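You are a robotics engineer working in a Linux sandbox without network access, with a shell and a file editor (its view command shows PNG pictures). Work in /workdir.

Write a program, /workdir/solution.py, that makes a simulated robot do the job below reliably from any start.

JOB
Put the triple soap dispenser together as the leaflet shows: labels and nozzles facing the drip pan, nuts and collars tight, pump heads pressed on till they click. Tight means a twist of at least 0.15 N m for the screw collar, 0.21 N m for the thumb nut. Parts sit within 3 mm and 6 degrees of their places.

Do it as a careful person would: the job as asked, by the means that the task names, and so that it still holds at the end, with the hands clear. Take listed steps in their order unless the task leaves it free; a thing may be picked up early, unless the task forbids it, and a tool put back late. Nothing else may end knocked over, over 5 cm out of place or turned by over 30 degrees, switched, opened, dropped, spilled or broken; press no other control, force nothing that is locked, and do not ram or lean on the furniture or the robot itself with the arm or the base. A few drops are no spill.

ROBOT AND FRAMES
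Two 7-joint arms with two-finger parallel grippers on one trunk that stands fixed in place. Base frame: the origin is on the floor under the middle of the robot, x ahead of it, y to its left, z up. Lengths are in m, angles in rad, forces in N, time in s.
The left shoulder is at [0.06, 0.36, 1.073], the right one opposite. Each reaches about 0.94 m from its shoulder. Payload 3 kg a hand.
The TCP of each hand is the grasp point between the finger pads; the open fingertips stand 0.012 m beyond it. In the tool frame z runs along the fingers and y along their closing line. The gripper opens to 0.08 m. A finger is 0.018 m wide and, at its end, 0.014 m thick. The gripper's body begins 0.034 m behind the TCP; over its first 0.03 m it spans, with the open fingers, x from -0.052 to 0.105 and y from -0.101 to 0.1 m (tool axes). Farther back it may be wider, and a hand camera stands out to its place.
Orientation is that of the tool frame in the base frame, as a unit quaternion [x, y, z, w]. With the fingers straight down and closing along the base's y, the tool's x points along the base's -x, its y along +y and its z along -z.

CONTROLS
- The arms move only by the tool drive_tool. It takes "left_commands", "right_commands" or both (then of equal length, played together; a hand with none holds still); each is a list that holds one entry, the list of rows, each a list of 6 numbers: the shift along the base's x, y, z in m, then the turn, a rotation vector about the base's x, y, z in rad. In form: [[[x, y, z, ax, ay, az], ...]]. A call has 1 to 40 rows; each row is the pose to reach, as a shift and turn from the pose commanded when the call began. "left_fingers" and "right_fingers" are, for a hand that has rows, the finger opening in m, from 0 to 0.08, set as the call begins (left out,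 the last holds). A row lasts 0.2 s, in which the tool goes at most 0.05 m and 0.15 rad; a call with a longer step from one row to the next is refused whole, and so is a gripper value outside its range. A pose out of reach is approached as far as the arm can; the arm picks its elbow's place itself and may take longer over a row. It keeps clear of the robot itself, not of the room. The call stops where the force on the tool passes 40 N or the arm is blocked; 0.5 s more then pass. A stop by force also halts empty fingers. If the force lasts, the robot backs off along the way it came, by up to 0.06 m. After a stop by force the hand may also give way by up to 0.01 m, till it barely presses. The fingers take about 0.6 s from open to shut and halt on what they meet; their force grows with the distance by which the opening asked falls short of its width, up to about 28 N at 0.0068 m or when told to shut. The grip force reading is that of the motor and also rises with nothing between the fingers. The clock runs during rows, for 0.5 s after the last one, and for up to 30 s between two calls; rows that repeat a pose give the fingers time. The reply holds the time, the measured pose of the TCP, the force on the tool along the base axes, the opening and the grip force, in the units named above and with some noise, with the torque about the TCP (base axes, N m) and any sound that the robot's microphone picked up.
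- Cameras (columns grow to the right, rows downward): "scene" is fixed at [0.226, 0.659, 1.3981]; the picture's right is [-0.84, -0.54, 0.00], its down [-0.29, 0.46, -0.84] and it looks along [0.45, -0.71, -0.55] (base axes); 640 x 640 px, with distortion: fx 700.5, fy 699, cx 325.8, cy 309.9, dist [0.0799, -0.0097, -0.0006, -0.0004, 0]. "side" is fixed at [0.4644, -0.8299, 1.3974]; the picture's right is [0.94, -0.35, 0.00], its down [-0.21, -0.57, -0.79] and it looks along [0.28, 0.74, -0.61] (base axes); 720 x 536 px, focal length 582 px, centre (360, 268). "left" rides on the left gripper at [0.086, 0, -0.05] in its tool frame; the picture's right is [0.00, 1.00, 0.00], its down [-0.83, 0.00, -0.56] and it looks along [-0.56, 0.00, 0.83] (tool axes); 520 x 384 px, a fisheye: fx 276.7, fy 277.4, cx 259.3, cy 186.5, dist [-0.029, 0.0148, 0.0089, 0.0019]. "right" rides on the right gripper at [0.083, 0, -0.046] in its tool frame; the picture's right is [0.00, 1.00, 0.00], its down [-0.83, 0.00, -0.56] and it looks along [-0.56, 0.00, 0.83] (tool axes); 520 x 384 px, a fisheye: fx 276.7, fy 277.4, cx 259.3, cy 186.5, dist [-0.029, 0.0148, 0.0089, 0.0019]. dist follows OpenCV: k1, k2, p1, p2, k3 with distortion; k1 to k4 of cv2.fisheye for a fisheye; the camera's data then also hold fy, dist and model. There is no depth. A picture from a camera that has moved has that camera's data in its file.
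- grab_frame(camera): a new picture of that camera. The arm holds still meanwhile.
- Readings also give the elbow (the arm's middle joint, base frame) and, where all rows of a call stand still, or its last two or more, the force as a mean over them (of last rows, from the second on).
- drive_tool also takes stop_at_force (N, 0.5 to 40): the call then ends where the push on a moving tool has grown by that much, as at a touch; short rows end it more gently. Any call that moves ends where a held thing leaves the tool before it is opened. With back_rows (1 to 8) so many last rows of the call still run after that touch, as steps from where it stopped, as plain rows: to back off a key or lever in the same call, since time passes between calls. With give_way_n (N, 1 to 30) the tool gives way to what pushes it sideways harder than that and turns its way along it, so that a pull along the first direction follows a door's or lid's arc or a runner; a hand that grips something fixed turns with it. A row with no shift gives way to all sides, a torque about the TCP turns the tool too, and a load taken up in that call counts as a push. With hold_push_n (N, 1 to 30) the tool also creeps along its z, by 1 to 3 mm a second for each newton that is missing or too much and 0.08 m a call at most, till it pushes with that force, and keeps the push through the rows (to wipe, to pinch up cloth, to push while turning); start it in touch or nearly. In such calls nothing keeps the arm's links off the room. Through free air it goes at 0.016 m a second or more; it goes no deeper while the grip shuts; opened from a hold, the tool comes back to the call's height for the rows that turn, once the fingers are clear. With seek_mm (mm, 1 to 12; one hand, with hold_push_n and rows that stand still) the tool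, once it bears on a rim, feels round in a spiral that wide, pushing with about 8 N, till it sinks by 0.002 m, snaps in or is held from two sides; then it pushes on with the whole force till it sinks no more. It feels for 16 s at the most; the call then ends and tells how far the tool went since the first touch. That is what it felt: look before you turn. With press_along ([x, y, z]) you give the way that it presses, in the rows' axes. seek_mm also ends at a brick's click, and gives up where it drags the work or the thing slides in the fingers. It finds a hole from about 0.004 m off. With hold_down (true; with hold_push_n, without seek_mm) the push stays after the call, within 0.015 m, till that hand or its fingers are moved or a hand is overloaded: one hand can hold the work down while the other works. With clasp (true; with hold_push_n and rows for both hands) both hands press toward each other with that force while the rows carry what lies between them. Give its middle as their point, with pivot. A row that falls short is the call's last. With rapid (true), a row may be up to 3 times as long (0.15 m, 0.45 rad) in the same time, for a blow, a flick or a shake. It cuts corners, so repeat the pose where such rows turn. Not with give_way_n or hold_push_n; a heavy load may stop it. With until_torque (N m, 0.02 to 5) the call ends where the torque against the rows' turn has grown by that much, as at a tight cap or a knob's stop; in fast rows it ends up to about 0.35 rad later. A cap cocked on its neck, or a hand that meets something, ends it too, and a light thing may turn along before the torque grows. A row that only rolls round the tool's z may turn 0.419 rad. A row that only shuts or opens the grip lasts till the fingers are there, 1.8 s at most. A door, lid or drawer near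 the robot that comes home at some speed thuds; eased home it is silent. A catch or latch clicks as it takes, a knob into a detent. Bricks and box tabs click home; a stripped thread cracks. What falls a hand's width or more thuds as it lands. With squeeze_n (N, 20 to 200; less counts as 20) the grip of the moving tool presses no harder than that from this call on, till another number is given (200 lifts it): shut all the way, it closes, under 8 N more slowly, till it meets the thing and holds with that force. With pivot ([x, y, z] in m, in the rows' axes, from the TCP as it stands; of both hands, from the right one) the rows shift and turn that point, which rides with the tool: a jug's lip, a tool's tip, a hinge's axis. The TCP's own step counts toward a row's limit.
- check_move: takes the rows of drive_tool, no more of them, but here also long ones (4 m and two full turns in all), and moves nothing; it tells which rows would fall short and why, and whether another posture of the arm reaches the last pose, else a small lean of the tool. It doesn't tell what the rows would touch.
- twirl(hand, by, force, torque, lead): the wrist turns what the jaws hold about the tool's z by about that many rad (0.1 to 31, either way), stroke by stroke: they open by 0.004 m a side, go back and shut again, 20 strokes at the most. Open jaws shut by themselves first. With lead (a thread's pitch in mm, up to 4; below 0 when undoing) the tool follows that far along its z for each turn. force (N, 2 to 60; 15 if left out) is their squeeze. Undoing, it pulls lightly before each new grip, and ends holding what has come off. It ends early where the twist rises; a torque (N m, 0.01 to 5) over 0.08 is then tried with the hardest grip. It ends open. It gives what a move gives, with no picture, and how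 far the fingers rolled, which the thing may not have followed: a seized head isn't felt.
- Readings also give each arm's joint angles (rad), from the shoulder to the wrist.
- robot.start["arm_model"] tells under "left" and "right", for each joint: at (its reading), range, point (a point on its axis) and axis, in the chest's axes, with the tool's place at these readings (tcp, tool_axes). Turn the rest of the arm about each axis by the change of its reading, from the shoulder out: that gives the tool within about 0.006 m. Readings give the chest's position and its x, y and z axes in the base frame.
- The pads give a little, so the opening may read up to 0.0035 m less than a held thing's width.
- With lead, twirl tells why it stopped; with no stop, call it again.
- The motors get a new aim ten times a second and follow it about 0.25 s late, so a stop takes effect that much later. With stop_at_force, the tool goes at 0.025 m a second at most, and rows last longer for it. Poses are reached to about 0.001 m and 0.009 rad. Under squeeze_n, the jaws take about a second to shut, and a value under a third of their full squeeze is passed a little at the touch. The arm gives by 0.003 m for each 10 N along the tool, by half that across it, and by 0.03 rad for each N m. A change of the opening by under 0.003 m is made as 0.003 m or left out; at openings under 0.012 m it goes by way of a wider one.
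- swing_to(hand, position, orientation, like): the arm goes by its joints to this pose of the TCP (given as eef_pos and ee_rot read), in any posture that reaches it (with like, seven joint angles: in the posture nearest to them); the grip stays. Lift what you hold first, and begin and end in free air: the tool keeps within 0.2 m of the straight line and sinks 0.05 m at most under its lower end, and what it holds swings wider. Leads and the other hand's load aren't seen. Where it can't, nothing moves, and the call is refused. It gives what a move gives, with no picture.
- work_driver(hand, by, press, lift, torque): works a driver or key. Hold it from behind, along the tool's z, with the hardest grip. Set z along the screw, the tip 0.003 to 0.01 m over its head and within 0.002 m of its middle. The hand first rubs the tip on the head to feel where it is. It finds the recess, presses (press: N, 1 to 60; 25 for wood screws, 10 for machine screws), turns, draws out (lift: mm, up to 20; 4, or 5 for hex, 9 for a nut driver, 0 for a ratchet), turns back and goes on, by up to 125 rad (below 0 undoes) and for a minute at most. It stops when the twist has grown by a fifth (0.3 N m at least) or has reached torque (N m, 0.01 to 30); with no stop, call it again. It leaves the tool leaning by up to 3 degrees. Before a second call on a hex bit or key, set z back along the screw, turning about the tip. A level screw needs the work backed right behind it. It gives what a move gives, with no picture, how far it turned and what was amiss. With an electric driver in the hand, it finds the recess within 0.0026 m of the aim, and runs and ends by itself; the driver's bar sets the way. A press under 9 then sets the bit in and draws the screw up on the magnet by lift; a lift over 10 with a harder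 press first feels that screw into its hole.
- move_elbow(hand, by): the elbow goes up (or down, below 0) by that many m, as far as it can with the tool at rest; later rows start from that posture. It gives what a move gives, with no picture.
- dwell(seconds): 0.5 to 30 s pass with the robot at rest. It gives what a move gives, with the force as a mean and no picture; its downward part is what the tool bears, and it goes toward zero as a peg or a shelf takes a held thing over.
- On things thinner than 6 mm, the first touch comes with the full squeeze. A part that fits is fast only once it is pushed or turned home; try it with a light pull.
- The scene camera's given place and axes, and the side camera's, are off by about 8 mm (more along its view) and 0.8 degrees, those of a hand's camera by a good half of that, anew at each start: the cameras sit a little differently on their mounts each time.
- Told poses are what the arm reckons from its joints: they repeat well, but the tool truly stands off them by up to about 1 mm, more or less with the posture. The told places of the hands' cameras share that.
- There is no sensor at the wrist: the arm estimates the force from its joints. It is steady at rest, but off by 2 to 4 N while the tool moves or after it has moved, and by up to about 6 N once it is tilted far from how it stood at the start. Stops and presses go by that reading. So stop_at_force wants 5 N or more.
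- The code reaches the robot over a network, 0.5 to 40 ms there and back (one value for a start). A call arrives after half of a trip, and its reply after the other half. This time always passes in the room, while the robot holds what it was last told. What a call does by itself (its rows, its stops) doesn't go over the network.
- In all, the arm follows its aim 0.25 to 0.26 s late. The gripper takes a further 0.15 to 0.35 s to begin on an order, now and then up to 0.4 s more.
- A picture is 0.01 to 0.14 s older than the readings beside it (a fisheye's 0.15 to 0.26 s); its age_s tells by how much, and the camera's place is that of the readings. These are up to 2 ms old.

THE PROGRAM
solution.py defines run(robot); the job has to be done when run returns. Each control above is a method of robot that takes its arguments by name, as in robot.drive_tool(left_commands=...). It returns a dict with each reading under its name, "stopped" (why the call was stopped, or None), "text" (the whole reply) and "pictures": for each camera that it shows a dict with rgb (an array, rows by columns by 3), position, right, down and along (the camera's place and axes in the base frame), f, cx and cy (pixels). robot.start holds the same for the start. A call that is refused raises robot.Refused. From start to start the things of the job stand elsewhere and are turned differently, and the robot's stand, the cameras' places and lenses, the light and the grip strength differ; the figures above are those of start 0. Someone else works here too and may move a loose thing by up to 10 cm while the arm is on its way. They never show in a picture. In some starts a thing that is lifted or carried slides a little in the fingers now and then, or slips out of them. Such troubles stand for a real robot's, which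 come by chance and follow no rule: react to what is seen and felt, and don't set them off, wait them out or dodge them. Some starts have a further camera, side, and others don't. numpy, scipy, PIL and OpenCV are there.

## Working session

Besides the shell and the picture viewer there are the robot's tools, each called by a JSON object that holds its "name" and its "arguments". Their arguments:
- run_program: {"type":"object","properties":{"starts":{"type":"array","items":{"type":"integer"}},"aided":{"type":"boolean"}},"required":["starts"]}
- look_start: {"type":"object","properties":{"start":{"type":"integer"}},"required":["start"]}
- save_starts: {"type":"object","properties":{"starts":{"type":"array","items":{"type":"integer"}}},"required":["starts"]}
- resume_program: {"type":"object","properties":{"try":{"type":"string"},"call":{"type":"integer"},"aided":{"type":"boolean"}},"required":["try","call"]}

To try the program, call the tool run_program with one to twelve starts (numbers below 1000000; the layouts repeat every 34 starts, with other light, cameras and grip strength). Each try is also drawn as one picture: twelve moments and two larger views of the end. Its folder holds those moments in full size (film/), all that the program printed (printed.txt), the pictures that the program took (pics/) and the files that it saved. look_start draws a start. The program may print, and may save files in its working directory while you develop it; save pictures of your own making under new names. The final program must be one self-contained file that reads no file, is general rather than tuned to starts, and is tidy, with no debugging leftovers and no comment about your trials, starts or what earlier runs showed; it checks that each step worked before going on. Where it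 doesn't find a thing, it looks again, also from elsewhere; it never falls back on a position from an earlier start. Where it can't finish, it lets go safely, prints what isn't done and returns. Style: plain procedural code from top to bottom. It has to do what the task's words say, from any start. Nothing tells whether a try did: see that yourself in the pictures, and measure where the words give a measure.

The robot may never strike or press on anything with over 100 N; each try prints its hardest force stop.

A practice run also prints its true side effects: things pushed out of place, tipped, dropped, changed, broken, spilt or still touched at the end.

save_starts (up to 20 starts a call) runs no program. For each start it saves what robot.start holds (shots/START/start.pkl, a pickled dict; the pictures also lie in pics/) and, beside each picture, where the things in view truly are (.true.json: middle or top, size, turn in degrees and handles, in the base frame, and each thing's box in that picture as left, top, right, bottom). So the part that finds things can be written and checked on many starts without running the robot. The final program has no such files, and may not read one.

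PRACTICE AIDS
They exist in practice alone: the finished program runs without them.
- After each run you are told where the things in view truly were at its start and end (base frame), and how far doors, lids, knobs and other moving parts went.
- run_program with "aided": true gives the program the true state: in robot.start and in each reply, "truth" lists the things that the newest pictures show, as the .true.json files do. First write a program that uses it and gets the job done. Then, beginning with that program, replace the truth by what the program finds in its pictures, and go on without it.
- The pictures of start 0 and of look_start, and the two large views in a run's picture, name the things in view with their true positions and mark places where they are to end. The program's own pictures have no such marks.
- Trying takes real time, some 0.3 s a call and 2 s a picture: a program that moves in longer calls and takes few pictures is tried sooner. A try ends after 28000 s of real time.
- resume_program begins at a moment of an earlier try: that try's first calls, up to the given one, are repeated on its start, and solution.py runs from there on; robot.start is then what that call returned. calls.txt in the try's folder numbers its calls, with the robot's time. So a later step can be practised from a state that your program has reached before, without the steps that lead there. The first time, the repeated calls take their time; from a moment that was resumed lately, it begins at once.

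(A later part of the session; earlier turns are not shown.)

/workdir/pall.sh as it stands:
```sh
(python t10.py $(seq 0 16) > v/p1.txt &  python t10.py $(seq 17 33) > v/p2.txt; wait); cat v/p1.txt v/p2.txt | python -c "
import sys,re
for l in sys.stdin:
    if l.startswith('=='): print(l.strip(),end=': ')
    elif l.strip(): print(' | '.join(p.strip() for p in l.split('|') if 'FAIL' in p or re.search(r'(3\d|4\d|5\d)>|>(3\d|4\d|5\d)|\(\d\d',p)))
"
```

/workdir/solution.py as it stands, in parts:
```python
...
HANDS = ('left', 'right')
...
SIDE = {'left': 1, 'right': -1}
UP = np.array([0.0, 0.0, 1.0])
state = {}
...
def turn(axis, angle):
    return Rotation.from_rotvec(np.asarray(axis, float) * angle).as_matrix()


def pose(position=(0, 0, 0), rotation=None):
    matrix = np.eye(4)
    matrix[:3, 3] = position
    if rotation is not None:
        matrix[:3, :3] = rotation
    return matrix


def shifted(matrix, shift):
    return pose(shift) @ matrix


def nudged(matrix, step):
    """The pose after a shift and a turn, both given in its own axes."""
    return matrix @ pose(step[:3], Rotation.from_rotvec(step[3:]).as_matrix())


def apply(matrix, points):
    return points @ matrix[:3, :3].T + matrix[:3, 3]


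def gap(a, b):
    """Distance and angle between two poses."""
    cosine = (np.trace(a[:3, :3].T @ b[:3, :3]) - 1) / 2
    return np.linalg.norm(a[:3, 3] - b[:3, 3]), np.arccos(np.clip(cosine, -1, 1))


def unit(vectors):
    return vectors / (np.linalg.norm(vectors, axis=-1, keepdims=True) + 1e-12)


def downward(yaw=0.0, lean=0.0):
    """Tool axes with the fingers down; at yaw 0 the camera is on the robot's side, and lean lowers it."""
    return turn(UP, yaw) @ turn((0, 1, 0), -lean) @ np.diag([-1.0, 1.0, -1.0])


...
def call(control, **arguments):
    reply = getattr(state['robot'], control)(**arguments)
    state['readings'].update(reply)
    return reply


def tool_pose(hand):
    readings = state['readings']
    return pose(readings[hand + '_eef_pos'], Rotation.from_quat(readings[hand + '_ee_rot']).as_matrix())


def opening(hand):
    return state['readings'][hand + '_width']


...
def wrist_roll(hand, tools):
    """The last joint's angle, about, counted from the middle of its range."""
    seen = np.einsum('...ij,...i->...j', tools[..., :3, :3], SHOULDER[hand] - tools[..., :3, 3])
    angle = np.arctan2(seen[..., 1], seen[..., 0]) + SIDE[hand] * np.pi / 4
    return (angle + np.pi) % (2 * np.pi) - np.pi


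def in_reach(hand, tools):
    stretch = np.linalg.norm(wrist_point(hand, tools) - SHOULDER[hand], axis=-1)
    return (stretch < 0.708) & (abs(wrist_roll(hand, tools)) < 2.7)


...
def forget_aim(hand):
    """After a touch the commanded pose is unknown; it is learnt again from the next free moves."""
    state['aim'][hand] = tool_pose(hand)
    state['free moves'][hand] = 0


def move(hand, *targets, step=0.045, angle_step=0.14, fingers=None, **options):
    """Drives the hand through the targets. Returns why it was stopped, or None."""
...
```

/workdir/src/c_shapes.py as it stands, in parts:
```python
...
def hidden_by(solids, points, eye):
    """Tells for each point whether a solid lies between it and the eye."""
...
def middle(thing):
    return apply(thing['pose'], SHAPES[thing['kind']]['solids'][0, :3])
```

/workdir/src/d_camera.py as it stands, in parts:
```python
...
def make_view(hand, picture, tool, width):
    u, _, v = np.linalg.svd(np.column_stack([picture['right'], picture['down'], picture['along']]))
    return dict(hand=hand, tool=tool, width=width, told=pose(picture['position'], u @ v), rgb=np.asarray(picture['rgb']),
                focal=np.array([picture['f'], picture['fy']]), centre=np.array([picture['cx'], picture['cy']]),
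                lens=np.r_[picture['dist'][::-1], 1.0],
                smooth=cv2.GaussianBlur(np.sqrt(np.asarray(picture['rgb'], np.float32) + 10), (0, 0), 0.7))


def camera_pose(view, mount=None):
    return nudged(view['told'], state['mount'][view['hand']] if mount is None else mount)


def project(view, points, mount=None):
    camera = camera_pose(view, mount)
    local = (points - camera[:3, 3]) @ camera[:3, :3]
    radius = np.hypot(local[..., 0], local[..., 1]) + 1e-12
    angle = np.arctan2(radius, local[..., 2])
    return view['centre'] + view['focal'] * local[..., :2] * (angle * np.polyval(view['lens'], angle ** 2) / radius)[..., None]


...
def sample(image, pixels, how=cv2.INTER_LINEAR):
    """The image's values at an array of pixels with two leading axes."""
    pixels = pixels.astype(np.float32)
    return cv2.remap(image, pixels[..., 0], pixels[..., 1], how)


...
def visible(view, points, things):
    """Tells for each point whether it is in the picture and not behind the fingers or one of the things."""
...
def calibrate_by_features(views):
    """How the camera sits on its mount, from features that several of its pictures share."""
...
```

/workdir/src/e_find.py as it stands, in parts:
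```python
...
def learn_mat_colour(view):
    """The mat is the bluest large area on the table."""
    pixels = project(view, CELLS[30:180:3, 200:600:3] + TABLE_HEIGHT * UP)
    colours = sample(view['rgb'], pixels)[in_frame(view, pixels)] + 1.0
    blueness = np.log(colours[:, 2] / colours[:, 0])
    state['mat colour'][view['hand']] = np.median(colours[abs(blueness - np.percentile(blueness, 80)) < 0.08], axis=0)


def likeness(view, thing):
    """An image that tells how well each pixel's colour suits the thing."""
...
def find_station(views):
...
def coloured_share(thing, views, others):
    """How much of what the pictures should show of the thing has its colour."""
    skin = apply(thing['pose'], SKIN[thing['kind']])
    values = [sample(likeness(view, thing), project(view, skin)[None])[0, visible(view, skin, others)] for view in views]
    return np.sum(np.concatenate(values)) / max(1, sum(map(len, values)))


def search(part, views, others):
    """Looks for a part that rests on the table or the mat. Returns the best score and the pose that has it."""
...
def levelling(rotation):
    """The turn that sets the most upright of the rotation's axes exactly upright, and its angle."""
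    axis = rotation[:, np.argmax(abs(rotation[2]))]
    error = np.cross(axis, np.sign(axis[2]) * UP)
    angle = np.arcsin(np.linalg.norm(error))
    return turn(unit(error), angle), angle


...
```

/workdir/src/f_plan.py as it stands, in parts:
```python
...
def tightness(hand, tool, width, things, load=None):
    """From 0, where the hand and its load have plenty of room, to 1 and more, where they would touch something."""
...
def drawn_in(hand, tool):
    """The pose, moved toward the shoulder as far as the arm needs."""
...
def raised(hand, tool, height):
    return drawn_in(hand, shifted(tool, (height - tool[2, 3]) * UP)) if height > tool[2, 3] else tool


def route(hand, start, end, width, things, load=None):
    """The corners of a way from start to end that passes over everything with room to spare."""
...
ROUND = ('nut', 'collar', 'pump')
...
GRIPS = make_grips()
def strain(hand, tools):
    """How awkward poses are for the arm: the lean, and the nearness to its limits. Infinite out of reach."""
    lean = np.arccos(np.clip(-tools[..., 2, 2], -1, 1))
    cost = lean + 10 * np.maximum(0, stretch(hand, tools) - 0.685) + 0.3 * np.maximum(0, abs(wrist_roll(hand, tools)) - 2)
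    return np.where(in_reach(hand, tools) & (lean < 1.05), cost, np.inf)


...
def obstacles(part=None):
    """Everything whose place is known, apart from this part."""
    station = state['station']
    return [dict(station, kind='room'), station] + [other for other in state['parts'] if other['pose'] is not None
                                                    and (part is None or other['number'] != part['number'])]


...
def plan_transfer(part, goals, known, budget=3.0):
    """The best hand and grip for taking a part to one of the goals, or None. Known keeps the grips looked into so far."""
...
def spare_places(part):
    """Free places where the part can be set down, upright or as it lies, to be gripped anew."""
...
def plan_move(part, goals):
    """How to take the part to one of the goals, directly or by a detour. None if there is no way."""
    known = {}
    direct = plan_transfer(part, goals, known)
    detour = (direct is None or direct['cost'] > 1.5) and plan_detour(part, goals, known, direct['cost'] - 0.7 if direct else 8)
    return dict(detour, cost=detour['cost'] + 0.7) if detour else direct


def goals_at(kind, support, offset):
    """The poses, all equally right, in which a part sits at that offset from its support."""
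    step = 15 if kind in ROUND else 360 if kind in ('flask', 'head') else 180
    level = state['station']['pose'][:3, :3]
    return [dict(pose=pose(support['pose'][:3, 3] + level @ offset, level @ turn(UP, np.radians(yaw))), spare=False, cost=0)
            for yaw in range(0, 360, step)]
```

```bash
cd /workdir
cat >> src/e_find.py <<'E'


def read_label(flask, views):
    """Turns the flask's frame so that its label lies toward -x, as far as the faces seen so far tell."""
    patches = np.array([[(-0.0242, y, z) for y in np.linspace(-0.013, 0.013, 9) for z in np.linspace(*span, 4)]
                        for span in ((0.036, 0.062), (0.072, 0.077))])
    faces, sureness = flask['faces'], flask['sureness']
    for face, view in itertools.product(range(4), views):
        place = flask['pose'] @ pose(rotation=turn(UP, face * np.pi / 2))
        points = apply(place, patches)
        toward = camera_pose(view)[:3, 3] - points[0].mean(0)
        facing = unit(toward) @ -place[:3, 0]
        worth = facing / max(0.15, np.linalg.norm(toward))
        seen = visible(view, points.reshape(-1, 3), obstacles(flask)).reshape(2, -1)
        if facing > 0.2 and seen.mean(1).min() > 0.5 and worth > sureness[face]:
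            likeness(view, flask)
            tones, grey = (sample(np.float32(image), project(view, points)) for image in (view['tones'], view['classes']['grey']))
            faces[face] = tones[0, seen[0]].mean() - tones[1, seen[1]].mean() + 0.3 * grey[0, seen[0]].mean()
            sureness[face] = worth
    best = int(np.argmax(faces))
    flask.update(pose=flask['pose'] @ pose(rotation=turn(UP, best * np.pi / 2)), faces=np.roll(faces, -best), sureness=np.roll(sureness, -best))


def forget_label(flask):
    flask.update(faces=np.full(4, 0.45), sureness=np.zeros(4))


def label_is_known(flask):
    return flask['faces'][0] > 0.45 or np.count_nonzero(flask['sureness']) == 3
E
cat > src/g_look.py <<'E'


# ---------------------------------------------------------------- getting about and looking

class Mishap(Exception):
    """A step did not go as planned; the hand is free to try something else."""


PARKED = {hand: pose((0.45, 0.5 * SIDE[hand], 1.08), downward()) for hand in HANDS}

# Places of the hand for the first pictures, in the station's x and y, and its height, yaw and lean.
SURVEY = {'left': [(-0.125, 0.03, 0.23, 0, 0), (-0.045, 0.1, 0.23, -1.57, 0), (-0.045, 0.38, 0.27, -1.57, 0),
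                   (-0.005, 0.3, 0.27, -3.14, 0), (-0.125, 0.32, 0.27, 0, -0.2), (-0.065, 0.2, 0.27, 1.27, 0)],
          'right': [(-0.125, -0.03, 0.23, 0, 0), (-0.045, -0.1, 0.23, 1.57, 0), (-0.045, -0.35, 0.23, 1.57, 0),
                    (-0.005, -0.25, 0.25, 3.14, 0), (-0.125, -0.32, 0.25, 0, -0.2), (-0.065, -0.15, 0.25, -1.27, 0)]}


def look(hand):
    call('dwell', seconds=0.5)
    picture = state['robot'].grab_frame(camera=hand)['pictures'][hand]
    return make_view(hand, picture, tool_pose(hand), opening(hand))


def shift_world(change):
    """Moves the station and all that is known to lie around it."""
    for thing in obstacles()[1:]:
        thing['pose'] = change @ thing['pose']


def use(hand):
    """Parks the other hand and takes on this arm's reckoning of where things are."""
    other = state['hand']
    if other != hand:
        travel(other, PARKED[other])
        shift_world(pose(state['bias'][hand] - state['bias'][other]))
        state['hand'] = hand


def travel(hand, target, fingers=None, part=None, load=None):
    """Takes the hand, and the part that it may hold, over everything to the target."""
    use(hand)
    width = max(opening(hand), fingers or 0)
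    for corner in route(hand, tool_pose(hand), target, width, obstacles(part), load):
        distance, angle = gap(state['aim'][hand], corner)
        if distance > 0.002 or angle > 0.02 or corner is target:
            stopped = move(hand, corner, step=0.045 if part is None else 0.03, fingers=fingers)
            if stopped:
                raise Mishap(stopped)
    distance, angle = gap(tool_pose(hand), target)
    if distance > 0.005 or angle > 0.05:
        state['setbacks'].append((hand, target))
        raise Mishap('the arm fell short')


def viewpoints(point, things, toward=None):
    """Hand poses from which the camera has a clear sight of the point, the easiest first."""
    found = []
    for hand, yaw, height, ahead in itertools.product(HANDS, np.radians(range(0, 360, 30)), (0.11, 0.16, 0.21), (0, -0.06, 0.05)):
        rotation = downward(yaw)
        tool = drawn_in(hand, pose(point + height * UP + ahead * rotation[:, 0], rotation))
        sight = apply(tool, CAMERA) - point
        across, down = abs(sight @ rotation[:, 1]), np.arctan2(sight @ rotation[:, 0], sight[2])
        if in_reach(hand, tool) and across < 0.1 and 0.15 < down < 0.85 and (toward is None or unit(sight) @ toward > 0.35):
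            hidden = any(hidden_by(SHAPES[t['kind']]['solids'], *apply(np.linalg.inv(t['pose']), np.array([[point]]))[:1],
                                   apply(np.linalg.inv(t['pose']), point + sight))[0] for t in things[1:])
            found.append((strain(hand, tool) + 3 * np.linalg.norm(sight) + 5 * across + hidden + 0.3 * (hand != state['hand']), hand, tool, unit(sight)))
    return sorted(found, key=lambda entry: entry[0])


CAMERA = np.array([0.085, 0, -0.048])


def look_around(point, part, count, toward=None):
    """Pictures of a place from different sides, all with one hand's camera."""
    things, views, sights = obstacles(part), [], []
    choices = viewpoints(point, things, toward)
    while len(views) < count and choices:
        choices.sort(key=lambda entry: entry[0] + sum(2 * max(0, entry[3] @ sight - 0.6) / 0.4 for sight in sights))
        _, hand, tool, sight = choices.pop(0)
        if tightness(hand, tool, 0.08, obstacles()) == 0 and tool[2, 3] > TABLE_HEIGHT + 0.15:
            before = state['station']['pose'][:3, 3].copy()
            use(hand)
            travel(hand, shifted(tool, state['station']['pose'][:3, 3] - before), fingers=0.08)
            views.append(look(hand))
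            sights.append(sight)
            choices = [entry for entry in choices if entry[1] == hand]
    return views


def survey(hand):
    """Pictures of this hand's side of the table."""
    views = []
    for x, y, z, yaw, lean in SURVEY[hand]:
        use(hand)
        target = drawn_in(hand, state['station']['pose'] @ pose((x, y, z), downward(yaw, lean)))
        move(hand, raised(hand, tool_pose(hand), min(target[2, 3], TABLE_HEIGHT + 0.24)), target, fingers=0.08)
        views.append(look(hand))
    return views


def refit_station(views, held=None):
    """Follows small shifts of the station, and the arm's own small errors."""
    station = dict(state['station'])
    others = [thing for thing in obstacles(held)[2:]] + ([held] if held else [])
    share = fit(station, views, others, (0.003, 0.003, 0.0003, 0.0001, 0.0001, 0.006), (5, 3, 2, 1.5))
    note('station', share, 1000 * (station['pose'] - state['station']['pose'])[:3, 3])  # DEV
    if share > 0.3:
        shift_world(station['pose'] @ np.linalg.inv(state['station']['pose']))
    return share


def place_found(part, views):
    """Searches the pictures for the part and notes where it is. Tells whether it was there."""
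    found = search(part, views, obstacles(part)[1:])
    note('search', part['name'], found['score'], against_truth(found))  # DEV
    if found['score'] < 0.3:
        return False
    part.update(pose=found['pose'], score=found['score'])
    if part['kind'] == 'flask':
        forget_label(part)
        read_label(part, views)
    return True


def locate(part):
    """Looks for a part that is not where it was thought to be: close by first, then all over the table."""
    last, part['pose'] = part['last seen'], None
    if last is not None:
        point = np.r_[last[:2], TABLE_HEIGHT + 0.06]
        views = look_around(point, part, 3)
        if views:
            refit_station(views)
            if place_found(part, views):
                return
    for hand in sorted(HANDS, key=lambda hand: hand != state['hand']):
        views = survey(hand)
        refit_station(views)
        if place_found(part, views):
            return
    raise Mishap('the %s is nowhere to be seen' % part['name'])


def look_for_label(flask):
    """Looks at the faces of the flask that have not been seen, until it is clear which has the label."""
    for _ in range(2):
        unseen = [flask['pose'][:3, :3] @ turn(UP, face * np.pi / 2)[:, 0] for face in np.flatnonzero(flask['sureness'] == 0)]
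        for inward in unseen:
            if not label_is_known(flask) and inward[2] < 0.5:
                read_label(flask, look_around(middle(flask) - 0.024 * inward, flask, 1, -inward))


def touch_plate(hand):
    """Feels the height of the base plate, which pictures from above cannot tell, and sets the camera's mount by it."""
    use(hand)
    station, things = state['station']['pose'], obstacles()
    tools = [station @ pose((-0.062, y, 0.034), downward(yaw)) for y in np.arange(-0.12, 0.13, 0.02) for yaw in np.radians(range(0, 360, 90))]
    tool = min(tools, key=lambda tool: strain(hand, tool) + 3 * tightness(hand, shifted(tool, -0.004 * UP), 0, things))
    travel(hand, shifted(tool, 0.05 * UP), fingers=0)
    move(hand, shifted(tool, 0.004 * UP), step=0.02, stop_at_force=8)
    for _ in range(3):
        stopped = move(hand, shifted(tool, -0.022 * UP), step=0.002, stop_at_force=6)
        error = tool_pose(hand)[2, 3] - FINGERTIP - (station[2, 3] + 2 * PLATE[5])
        note('touch', hand, error, stopped, state['readings'][hand + '_ft_force'])  # DEV
        if stopped and abs(error) < 0.01:
            state['mount'][hand][:3] -= error * np.array([0, -0.559, 0.829])
            state['bias'][hand] += error * UP
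            shift_world(pose(error * UP))
            break
    move(hand, shifted(tool, 0.05 * UP), step=0.02)


FINGERTIP = 0.0125


def get_bearings():
    """Finds the station, calibrates both cameras and finds the parts."""
    move('right', PARKED['right'], fingers=0.08)
    for hand in HANDS:
        use(hand)
        views = []
        for y in (0.1, -0.1, 0.25):
            move(hand, pose((0.55, y * SIDE[hand], 1.08), downward()), fingers=0.08)
            views.append(look(hand))
            learn_mat_colour(views[-1])
            share, station = find_station(views)
            note('first', share, station['pose'][:3, 3])  # DEV
            if share > 0.3:
                break
        else:
            raise Mishap('the base is nowhere to be seen')
        state['station'] = state['station'] or station
        views += survey(hand)
        state['mount'][hand] = calibrate_by_features(views)
        share, station = find_station(views[:3])
        share = fit(station, views, [], (0.003, 0.003, 0.003, 0.001, 0.001, 0.01), with_mount=True)
        station['pose'] = pose(station['pose'][:3, 3], levelling(station['pose'][:3, :3])[0] @ station['pose'][:3, :3])
        note('calibrated', share, station['pose'][:3, 3], state['mount'][hand])  # DEV
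        if hand != HANDS[0]:
            state['bias'][hand] = station['pose'][:3, 3] - state['station']['pose'][:3, 3]
        shift_world(station['pose'] @ np.linalg.inv(state['station']['pose']))
        if hand == HANDS[0]:
            for pump, hole in zip(parts_named('pump'), RACK_HOLES):
                pump['pose'] = station['pose'] @ pose(hole)
        for part in state['parts']:
            if part['pose'] is None and part['side'] == hand:
                place_found(part, views)
    for hand in HANDS[::-1]:
        touch_plate(hand)


def parts_named(name):
    return [part for part in state['parts'] if part['name'] == name]
E
cat > src/h_act.py <<'E'


# ---------------------------------------------------------------- handling parts

def set_fingers(hand, width):
    return move(hand, *[state['aim'][hand]] * 5, fingers=width)


def confirm(part, view, spread=0.003):
    """Refits a part in a picture from close by. Raises a mishap if it isn't where it was."""
    others = obstacles(part)[1:]
    trial = dict(part)
    tilt = 0.05 if part['kind'] == 'head' else 0.005
    share = fit(trial, [view], others, (spread, spread, 0.0006, tilt, tilt, 0.05), (8, 5, 3, 2))
    colour = coloured_share(trial, [view], others)
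    note('confirm', part['name'], share, colour, 1000 * (middle(trial) - middle(part)), against_truth(trial))  # DEV
    if share < 0.2 or colour < 0.5:
        part['pose'] = None
        raise Mishap('the %s is not where it was' % part['name'])
    part['pose'] = trial['pose']
    if part['kind'] == 'flask':
        before = part['pose']
        read_label(part, [view])
        if gap(before, part['pose'])[1] > 0.1:
            raise Mishap('the label is on another side')


def reach_for(hand, part, grip, way):
    """Brings the open fingers around a part, looking at it on the way."""
    back = way['hover'][:3, 3] - way['tool'][:3, 3]
    before = state['station']['pose'][:3, 3].copy()
    use(hand)
    travel(hand, shifted(way['hover'], state['station']['pose'][:3, 3] - before), fingers=grip['open'])
    part['last seen'] = middle(part)
    confirm(part, look(hand))
    tool = grip_pose(hand, part, grip, way['tool'])
    state['retreat'] = [shifted(tool, back)]
    move(hand, shifted(tool, 0.9 * back), step=0.02)
    stopped = move(hand, tool, step=0.02, stop_at_force=8)
    if stopped and gap(tool_pose(hand), tool)[0] > 0.002:
        state['setbacks'].append((hand, tool))
        part['pose'] = None
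        raise Mishap('the fingers met something: ' + stopped)
    confirm(part, look(hand), 0.0015)
    tool = grip_pose(hand, part, grip, tool)
    if gap(tool, tool_pose(hand))[0] > 0.001:
        move(hand, tool, step=0.01, stop_at_force=8)


def grip_pose(hand, part, grip, planned):
    """The hand's pose for a grip on the part as it now lies; a round part's own turn doesn't count."""
    tool = part['pose'] @ grip['tool']
    return pose(tool[:3, 3], planned[:3, :3]) if part['kind'] in ROUND else tool


def pick(plan):
    """Grips a part and lifts it free. Returns its pose in the hand."""
    hand, part, grip, way = plan['hand'], plan['part'], plan['grip'], plan['pick']
    reach_for(hand, part, grip, way)
    set_fingers(hand, 0)
    note('gripped', part['name'], opening(hand), grip['width'], state['readings'][hand + '_grip_force'], state['readings'][hand + '_ft_force'])  # DEV
    if abs(opening(hand) - grip['width']) > 0.0035 or opening(hand) < 0.001:
        state['setbacks'].append((hand, tool_pose(hand)))
        set_fingers(hand, grip['open'])
        part['pose'] = None
        raise Mishap('the fingers did not close on the %s' % part['name'])
    tool = tool_pose(hand)
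    slip = np.linalg.inv(tool) @ part['pose'] @ grip['tool']
    turned = Rotation.from_matrix(slip[:3, :3]).as_rotvec() * (0, 1, 1)
    held = nudged(np.eye(4), np.r_[slip[:3, 3] * (1, 0, 1), turned]) @ np.linalg.inv(grip['tool'])
    state['retreat'] = []
    for corner in ('lifted', 'out'):
        stopped = move(hand, shifted(tool, (way[corner] - way['tool'])[:3, 3]), step=0.015)
        if stopped:
            raise Mishap(stopped)
    return held


def refit_held(part, held, view):
    """The part's pose in the hand, from a picture of it."""
    part['pose'] = view['tool'] @ held
    frame = view['tool'].copy()
    share = fit(part, [view], [], (0.0012, 0.0008, 0.003, 0.015, 0.04, 0.04), (10, 6, 4, 2.5, 2), frame)
    fitted = np.linalg.inv(frame) @ part['pose']
    change = fitted @ np.linalg.inv(held)
    note('held', part['name'], share, 1000 * change[:3, 3], np.degrees(Rotation.from_matrix(change[:3, :3]).as_rotvec()), against_truth(part), state['readings'][view['hand'] + '_ft_force'], view['width'])  # DEV
    return fitted if share > 0.2 else held


def put_down(plan, held, support):
    """Carries the held part to its goal and lowers it until it bears. Tells whether it went all the way."""
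    hand, part, goal, way = plan['hand'], plan['part'], plan['goal'], plan['place']
    rise = (way['lifted'] - way['tool'])[2, 3]

    def tool_at(height, aside=(0, 0)):
        return shifted(support['pose'] @ plan['offset'], (*aside, height)) @ np.linalg.inv(held)

    travel(hand, shifted(tool_at(0), (way['out'] - way['tool'])[:3, 3]), part=part, load=apply(held, SKIN[part['kind']]))
    heights = [rise + 0.002] + {'pump': [0.04], 'collar': [0.014]}.get(part['kind'], []) * (not goal['spare'])
    for attempt in range(1 if goal['spare'] else 6):
        for height in heights[-1:] if attempt else heights:
            stopped = move(hand, tool_at(height), step=0.015, stop_at_force=8)
            check_hold(hand, stopped)
            view = look(hand)
            held = refit_held(part, held, view)
            refit_station([view], part)
            if support is not state['station']:
                share = fit(support, [view], obstacles(support)[1:], (0.001, 0.001, 0.0002, 0.0001, 0.0001, 0.0001), (4, 3, 2))
                note('support', share, against_truth(support))  # DEV
            aside = 0.0012 * (attempt > 1) * np.array([np.cos(attempt * np.pi / 2), np.sin(attempt * np.pi / 2)])
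            check_hold(hand, move(hand, tool_at(height, aside), step=0.01))
        stopped = move(hand, tool_at(-0.004, aside), step=0.004, stop_at_force=6)
        check_hold(hand, stopped)
        short = (tool_pose(hand) - tool_at(0))[2, 3]
        note('lowered', part['name'], attempt, 1000 * short, bool(stopped), state['readings'][hand + '_ft_force'])  # DEV
        part['pose'] = tool_pose(hand) @ held
        if goal['spare'] or short < SEAT_PLAY[part['kind']]:
            return True
        check_hold(hand, move(hand, shifted(tool_pose(hand), max(0.004, heights[-1] - short) * UP), step=0.01))
    return False


SEAT_PLAY = {'pan': 0.002, 'grate': 0.003, 'flask': 0.005, 'bar': 0.004, 'nut': 0.003, 'pump': 0.004, 'collar': 0.003, 'head': 0.003}


def check_hold(hand, stopped):
    if opening(hand) < 0.001 or 'left the tool' in (stopped or ''):
        raise Mishap('the part slipped out of the fingers')


def let_go(plan):
    hand, way = plan['hand'], plan['place']
    set_fingers(hand, plan['grip']['release'])
    move(hand, shifted(tool_pose(hand), (way['hover'] - way['tool'])[:3, 3]), step=0.015)


def transfer(plan, support):
    """Carries out a planned transfer and looks where the part has ended."""
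    hand, part = plan['hand'], plan['part']
    note('PLAN', part['name'], hand, plan['cost'], 'spare' if plan['goal']['spare'] else 'seat', plan['pick']['tool'][:3, 2:].T, plan['place']['tool'][:3, 2:].T, plan['grip']['width'])  # DEV
    if plan['goal']['spare']:
        support = state['station']
    plan['offset'] = np.linalg.inv(support['pose']) @ plan['goal']['pose']
    held = pick(plan)
    try:
        seated = put_down(plan, held, support)
    except Mishap:
        part['last seen'] = (tool_pose(hand) @ held)[:3, 3]
        raise
    let_go(plan)
    wanted = support['pose'] @ plan['offset']
    if seated:
        part['pose'] = wanted
    part['last seen'] = middle(part)
    confirm(part, look(hand), 0.002)
    distance, angle = gap(part['pose'], wanted)
    return seated and not plan['goal']['spare'] and distance < 0.004 and (angle < 0.1 or part['kind'] in (*ROUND, 'head'))


def recover(mishap, part):
    """Gets the hand clear after a mishap."""
    note('MISHAP', str(mishap))  # DEV
    hand = state['hand']
    if 'left the tool' in str(mishap) or 'slipped' in str(mishap):
        part['pose'] = None
        part['last seen'] = tool_pose(hand)[:3, 3]
    for target in state['retreat'] or [shifted(tool_pose(hand), 0.03 * UP)]:
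        move(hand, target, step=0.015)
    state['retreat'] = []


def install(name, support, offset):
    """Puts one of the loose parts of that name in its place on the support, and returns it."""
    loose = [part for part in parts_named(name) if not part['seated']]
    for _ in range(12):
        part = loose[0]
        try:
            for part in loose:
                if part['pose'] is None:
                    locate(part)
                if part['kind'] == 'flask':
                    look_for_label(part)
            plans = [plan_move(part, goals_at(part['kind'], support, offset)) for part in loose]
            if not any(plans):
                raise Mishap('no way to move the ' + name)
            plan = min(filter(None, plans), key=lambda plan: plan['cost'])
            part = plan['part']
            if transfer(plan, support):
                part['seated'] = True
                return part
        except Mishap as mishap:
            recover(mishap, part)
    raise Mishap('the %s could not be put in its place' % name)


def bring_bar_forward():
    """The bar lies behind the base, where the flasks would shut it in."""
    bar, = parts_named('bar')
    for _ in range(8):
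        try:
            if bar['pose'] is None:
                locate(bar)
            if apply(np.linalg.inv(state['station']['pose']), middle(bar))[0] < -0.1:
                return
            plan = plan_transfer(bar, [dict(pose=place, spare=True, cost=0) for place in spare_places(bar)], {}, 5)
            if plan is None:
                raise Mishap('no way to move the bar')
            transfer(plan, None)
        except Mishap as mishap:
            recover(mishap, bar)
    raise Mishap('the bar could not be brought forward')


def from_above(part, grip):
    """The hand and the way for an upright grip on a seated part."""
    things, choices = obstacles(part), []
    for hand, yaw in itertools.product(HANDS, np.radians(range(0, 360, 30))):
        tool = pose(apply(part['pose'], grip['tool'][:3, 3]), downward(yaw))
        cost = strain(hand, tool) + 0.3 * (hand != state['hand']) + 0.05 * abs(wrist_roll(hand, tool))
        choices.append((cost + tightness(hand, tool, grip['open'], things), hand, tool))
    _, hand, tool = min(choices, key=lambda choice: choice[0])
    return hand, dict(tool=tool, hover=shifted(tool, 0.06 * UP))


def tighten(part, torque, lead):
    """Screws a nut or a collar down until it takes the torque."""
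    grip = GRIPS[part['kind']][0]
    for _ in range(6):
        hand, way = from_above(part, grip)
        reach_for(hand, part, grip, way)
        start = tool_pose(hand)[2, 3]
        reply = call('twirl', hand=hand, by=min(31, 60 / lead), torque=torque, lead=lead)
        forget_aim(hand)
        sunk = start - tool_pose(hand)[2, 3]
        note('twirl', part['name'], reply['stopped'], reply.get('fingers rolled'), 1000 * sunk, reply['text'][-150:])  # DEV
        part['pose'] = shifted(part['pose'], -min(sunk, 0.006) * UP)
        move(hand, shifted(tool_pose(hand), 0.06 * UP), step=0.02)
        confirm(part, look(hand), 0.001)  # DEV
        if 'torque asked for' in (reply['stopped'] or ''):
            return
    raise Mishap('the %s did not get tight' % part['name'])


def press_home(head):
    """Presses a pump head on its stem with closed fingers until it snaps."""
    grip = dict(tool=pose((0, 0, 0.02 + FINGERTIP)), open=0)
    for force in (20, 32, 45):
        hand, way = from_above(head, grip)
        travel(hand, shifted(way['tool'], 0.03 * UP), fingers=0)
        move(hand, shifted(way['tool'], -0.008 * UP), step=0.004, stop_at_force=6)
        start = tool_pose(hand)[2, 3]
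        reply = call('drive_tool', **{hand + '_commands': [[[0.0] * 6] * 12]}, hold_push_n=min(force, 30))
        forget_aim(hand)
        note('press', 1000 * (start - way['tool'][2, 3]), 1000 * (tool_pose(hand)[2, 3] - way['tool'][2, 3]), reply['text'][-150:])  # DEV
        move(hand, shifted(tool_pose(hand), 0.07 * UP), step=0.02)
        if 'snap' in reply['text'] or 'click' in reply['text']:
            head['pose'] = shifted(head['pose'], -0.006 * UP)
            confirm(head, look(hand), 0.001)  # DEV
            return
    raise Mishap('a pump head did not click')
E
cat > src/z_main.py <<'E'


# ---------------------------------------------------------------- the job

def assemble():
    get_bearings()
    station = state['station']
    pan = install('pan', station, (-0.062, 0, 0.012))
    install('grate', pan, (0, 0, 0.004))
    bring_bar_forward()
    flasks = [install(name, station, (0, y, 0.012)) for name, y in reversed(POCKETS.items())]
    install('bar', station, (0, 0, 0.104))
    for y in POSTS:
        tighten(install('nut', station, (0, y, 0.1175)), 0.3, 1.25)
    pumps = [install('pump', flask, (0, 0, 0.116)) for flask in reversed(flasks)]
    for pump in reversed(pumps):
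        tighten(install('collar', pump, (0, 0, -0.0065)), 0.22, 3)
    for pump in pumps:
        press_home(install('head', pump, (0, 0, 0.024)))


def run(robot):
    names = [*POCKETS, 'bar', 'pan', *['collar'] * 3, *['pump'] * 3, 'grate', *['head'] * 3, *['nut'] * 2]
    parts = [{'number': number, 'name': name, 'kind': 'flask' if name in POCKETS else name, 'pose': None, 'last seen': None,
              'seated': False, 'side': 'left' if number < 8 else 'right'} for number, name in enumerate(names)]
    state.update({'robot': robot, 'readings': dict(robot.start), 'aim': {}, 'free moves': {}, 'hand': 'left', 'retreat': [],
                  'mount': {hand: np.zeros(6) for hand in HANDS}, 'bias': {hand: np.zeros(3) for hand in HANDS},
                  'mat colour': {}, 'station': None, 'parts': parts, 'setbacks': [], 'random': np.random.default_rng(0)})
    for hand in HANDS:
        forget_aim(hand)
    try:
        assemble()
    except Mishap as mishap:
        print('Not done:', mishap)
    travel(state['hand'], PARKED[state['hand']])
E
cat > src/zz_dev.py <<'E'


# ---- DEV
import time as _time, pickle as _pickle, traceback as _tb
_log = []
_NAME = {'pan': 'drip pan', 'grate': 'drip grate', 'bar': 'lock bar', 'nut': 'thumb nut', 'pump': 'dip tube pump', 'collar': 'screw collar', 'head': 'pump head'}
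_MID = {'flask': (0, 0, .058), 'pump': (0, 0, -.035), 'bar': (0, 0, .003), 'pan': (0, 0, .009), 'grate': (0, 0, .014), 'collar': (0, 0, .0085), 'head': (-.02, 0, .01), 'nut': (0, 0, .0085)}
_D = {'n': 0, 'truth': [], 'views': []}
def _f(a):
    if isinstance(a, (float, np.floating)): return '%.4g' % a if abs(a) < .1 else '%.2f' % a
    if isinstance(a, (np.ndarray, list)):
        a = np.array(a, float).ravel(); return '[' + ' '.join(('%.4f' if abs(a).max() < .05 else '%.3f' if abs(a).max() <= 1.1 and len(a) != 3 else '%.1f' if abs(a).max() > 1.1 else '%.3f') % x for x in a) + ']'
    return str(a)
def note(*a):
    line = '%d t%.0f ' % (_D['n'], state['readings']['t']) + ' '.join(map(_f, a))
    with open('log.txt', 'a') as f: f.write(line + '\n')
    if a[0] == 'MISHAP': print(line[:110])
def against_truth(p):
    T = [t for t in _D['truth'] if t['name'] == _NAME.get(p['name'], p['name'] + ' flask')]
    if not T: return ''
    c = apply(p['pose'], np.array(_MID[p['kind']])); t = min(T, key=lambda t: np.linalg.norm(c - t['centre']))
    yaw = (np.degrees(np.arctan2(p['pose'][1, 0], p['pose'][0, 0])) - t['yaw'] - 90 + 180) % 360 - 180
    return 'TRUTH(err %s tilt %.0f/%d%s)' % (_f(1000 * (c - t['centre']) + 1e-9).replace('000', ''), np.degrees(np.arccos(min(1, p['pose'][2, 2]))), t['tilt'], '' if p['kind'] in ROUND else ' dyaw %.0f' % yaw)
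class _Spy:
    def __init__(s, r): s.r = r; s.start = r.start; s.Refused = r.Refused
    def __getattr__(s, k):
        def f(**kw):
            r = getattr(s.r, k)(**kw); _D['n'] += 1
            if r.get('truth'): _D['truth'] = r['truth']['things'] if isinstance(r['truth'], dict) else r['truth']
            if 'heard' in r.get('text', ''): note('HEARD', k, r['text'][r['text'].index('heard'):][:60].replace('\n', ' '))
            if r.get('stopped') and 'changed by as much' not in r['stopped']: note('STOP', k, r['stopped'])
            return r
        return f
_look = look
def look(hand):
    v = _look(hand)
    _D['views'].append(dict(n=_D['n'], view={k: v[k] for k in v if k not in ('rgb', 'smooth')}, truth=_D['truth'], state=_pickle.dumps({k: state[k] for k in state if k not in ('robot', 'readings')})))
    return v
_run = run
def run(robot):
    t0 = _time.time()
    try: _run(_Spy(robot))
    except Exception: print(_tb.format_exc()[-900:]); note('CRASH', _tb.format_exc())
    _pickle.dump(_D['views'], open('views.pkl', 'wb'))
    print('seated', sum(p['seated'] for p in state['parts']), 'calls', _D['n'], 'real %.0f' % (_time.time() - t0))
E
cat > mk.sh <<'E'
#!/bin/sh
cd /workdir
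if [ "$1" = final ]; then cat src/[a-z]_*.py | grep -v '# DEV$' > solution.py
else cat src/[a-z]_*.py src/zz_dev.py $1 > solution.py; fi
python -c "import solution" && wc -l solution.py
E
chmod +x mk.sh; ./mk.sh
```

```text
1508 solution.py
```

{"name": "run_program", "arguments": {"starts": [22], "aided": true}}

```text
start 22: the program ran to its end; ended at 503 s after 359 calls; force stops 0; side effects: none; picture: runs/015_start22/film.png
truly, at the start (base frame, m): shampoo flask middle [0.857, 0.271, 0.807], turned 130.0 degrees; dip tube pump middle [0.654, -0.223, 0.818], turned -90.0 degrees; conditioner flask middle [0.635, 0.225, 0.807], turned -96.0 degrees; dip tube pump middle [0.72, -0.223, 0.818], turned -90.0 degrees; body wash flask middle [0.728, 0.225, 0.807], turned -87.0 degrees; dip tube pump middle [0.786, -0.223, 0.818], turned -90.0 degrees; lock bar middle [0.848, 0.0, 0.764], turned -90.0 degrees; drip pan middle [0.605, 0.1, 0.758], turned -90.0 degrees; drip grate middle [0.605, -0.114, 0.773], turned -90.0 degrees; screw collar middle [0.747, 0.369, 0.757], turned 13.0 degrees; pump head middle [0.63, -0.29, 0.759], turned -90.0 degrees; screw collar middle [0.675, 0.319, 0.757], turned -169.0 degrees; pump head middle [0.72, -0.29, 0.759], turned -90.0 degrees; screw collar middle [0.815, 0.363, 0.757], turned -73.0 degrees; pump head middle [0.81, -0.29, 0.759], turned -90.0 degrees; thumb nut middle [0.692, -0.34, 0.757], turned 149.0 degrees
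truly, at the end (base frame, m): shampoo flask middle [0.857, 0.271, 0.807], turned 130.0 degrees; dip tube pump middle [0.654, -0.223, 0.818], turned -90.0 degrees; conditioner flask middle [0.635, 0.225, 0.807], turned -96.0 degrees; dip tube pump middle [0.72, -0.223, 0.818], turned -90.0 degrees; body wash flask middle [0.728, 0.225, 0.807], turned -87.0 degrees; dip tube pump middle [0.786, -0.223, 0.818], turned -90.0 degrees; lock bar middle [0.848, 0.0, 0.764], turned -90.0 degrees; drip pan middle [0.605, 0.1, 0.758], turned -90.0 degrees; drip grate middle [0.605, -0.114, 0.773], turned -90.0 degrees; screw collar middle [0.747, 0.369, 0.757], turned 13.0 degrees; pump head middle [0.63, -0.29, 0.759], turned -90.0 degrees; screw collar middle [0.675, 0.319, 0.757], turned -169.0 degrees; pump head middle [0.72, -0.29, 0.759], turned -90.0 degrees; screw collar middle [0.815, 0.363, 0.757], turned -73.0 degrees; pump head middle [0.81, -0.29, 0.759], turned -90.0 degrees; thumb nut middle [0.692, -0.34, 0.757], turned 149.0 degrees
69 t124 MISHAP the pan is not where it was
95 t155 MISHAP the pan is not where it was
121 t193 MISHAP the pan is not where it was
147 t230 MISHAP the pan is not where it was
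173 t263 MISHAP the pan is not where it was
199 t295 MISHAP the pan is not where it was
225 t332 MISHAP the pan is not where it was
251 t364 MISHAP the pan is not where it was
277 t401 MISHAP the pan is not where it was
303 t433 MISHAP the pan is not where it was
329 t465 MISHAP the pan is not where it was
355 t497 MISHAP the pan is not where it was
Not done: the pan could not be put in its place
seated 0 calls 359 real 452
```

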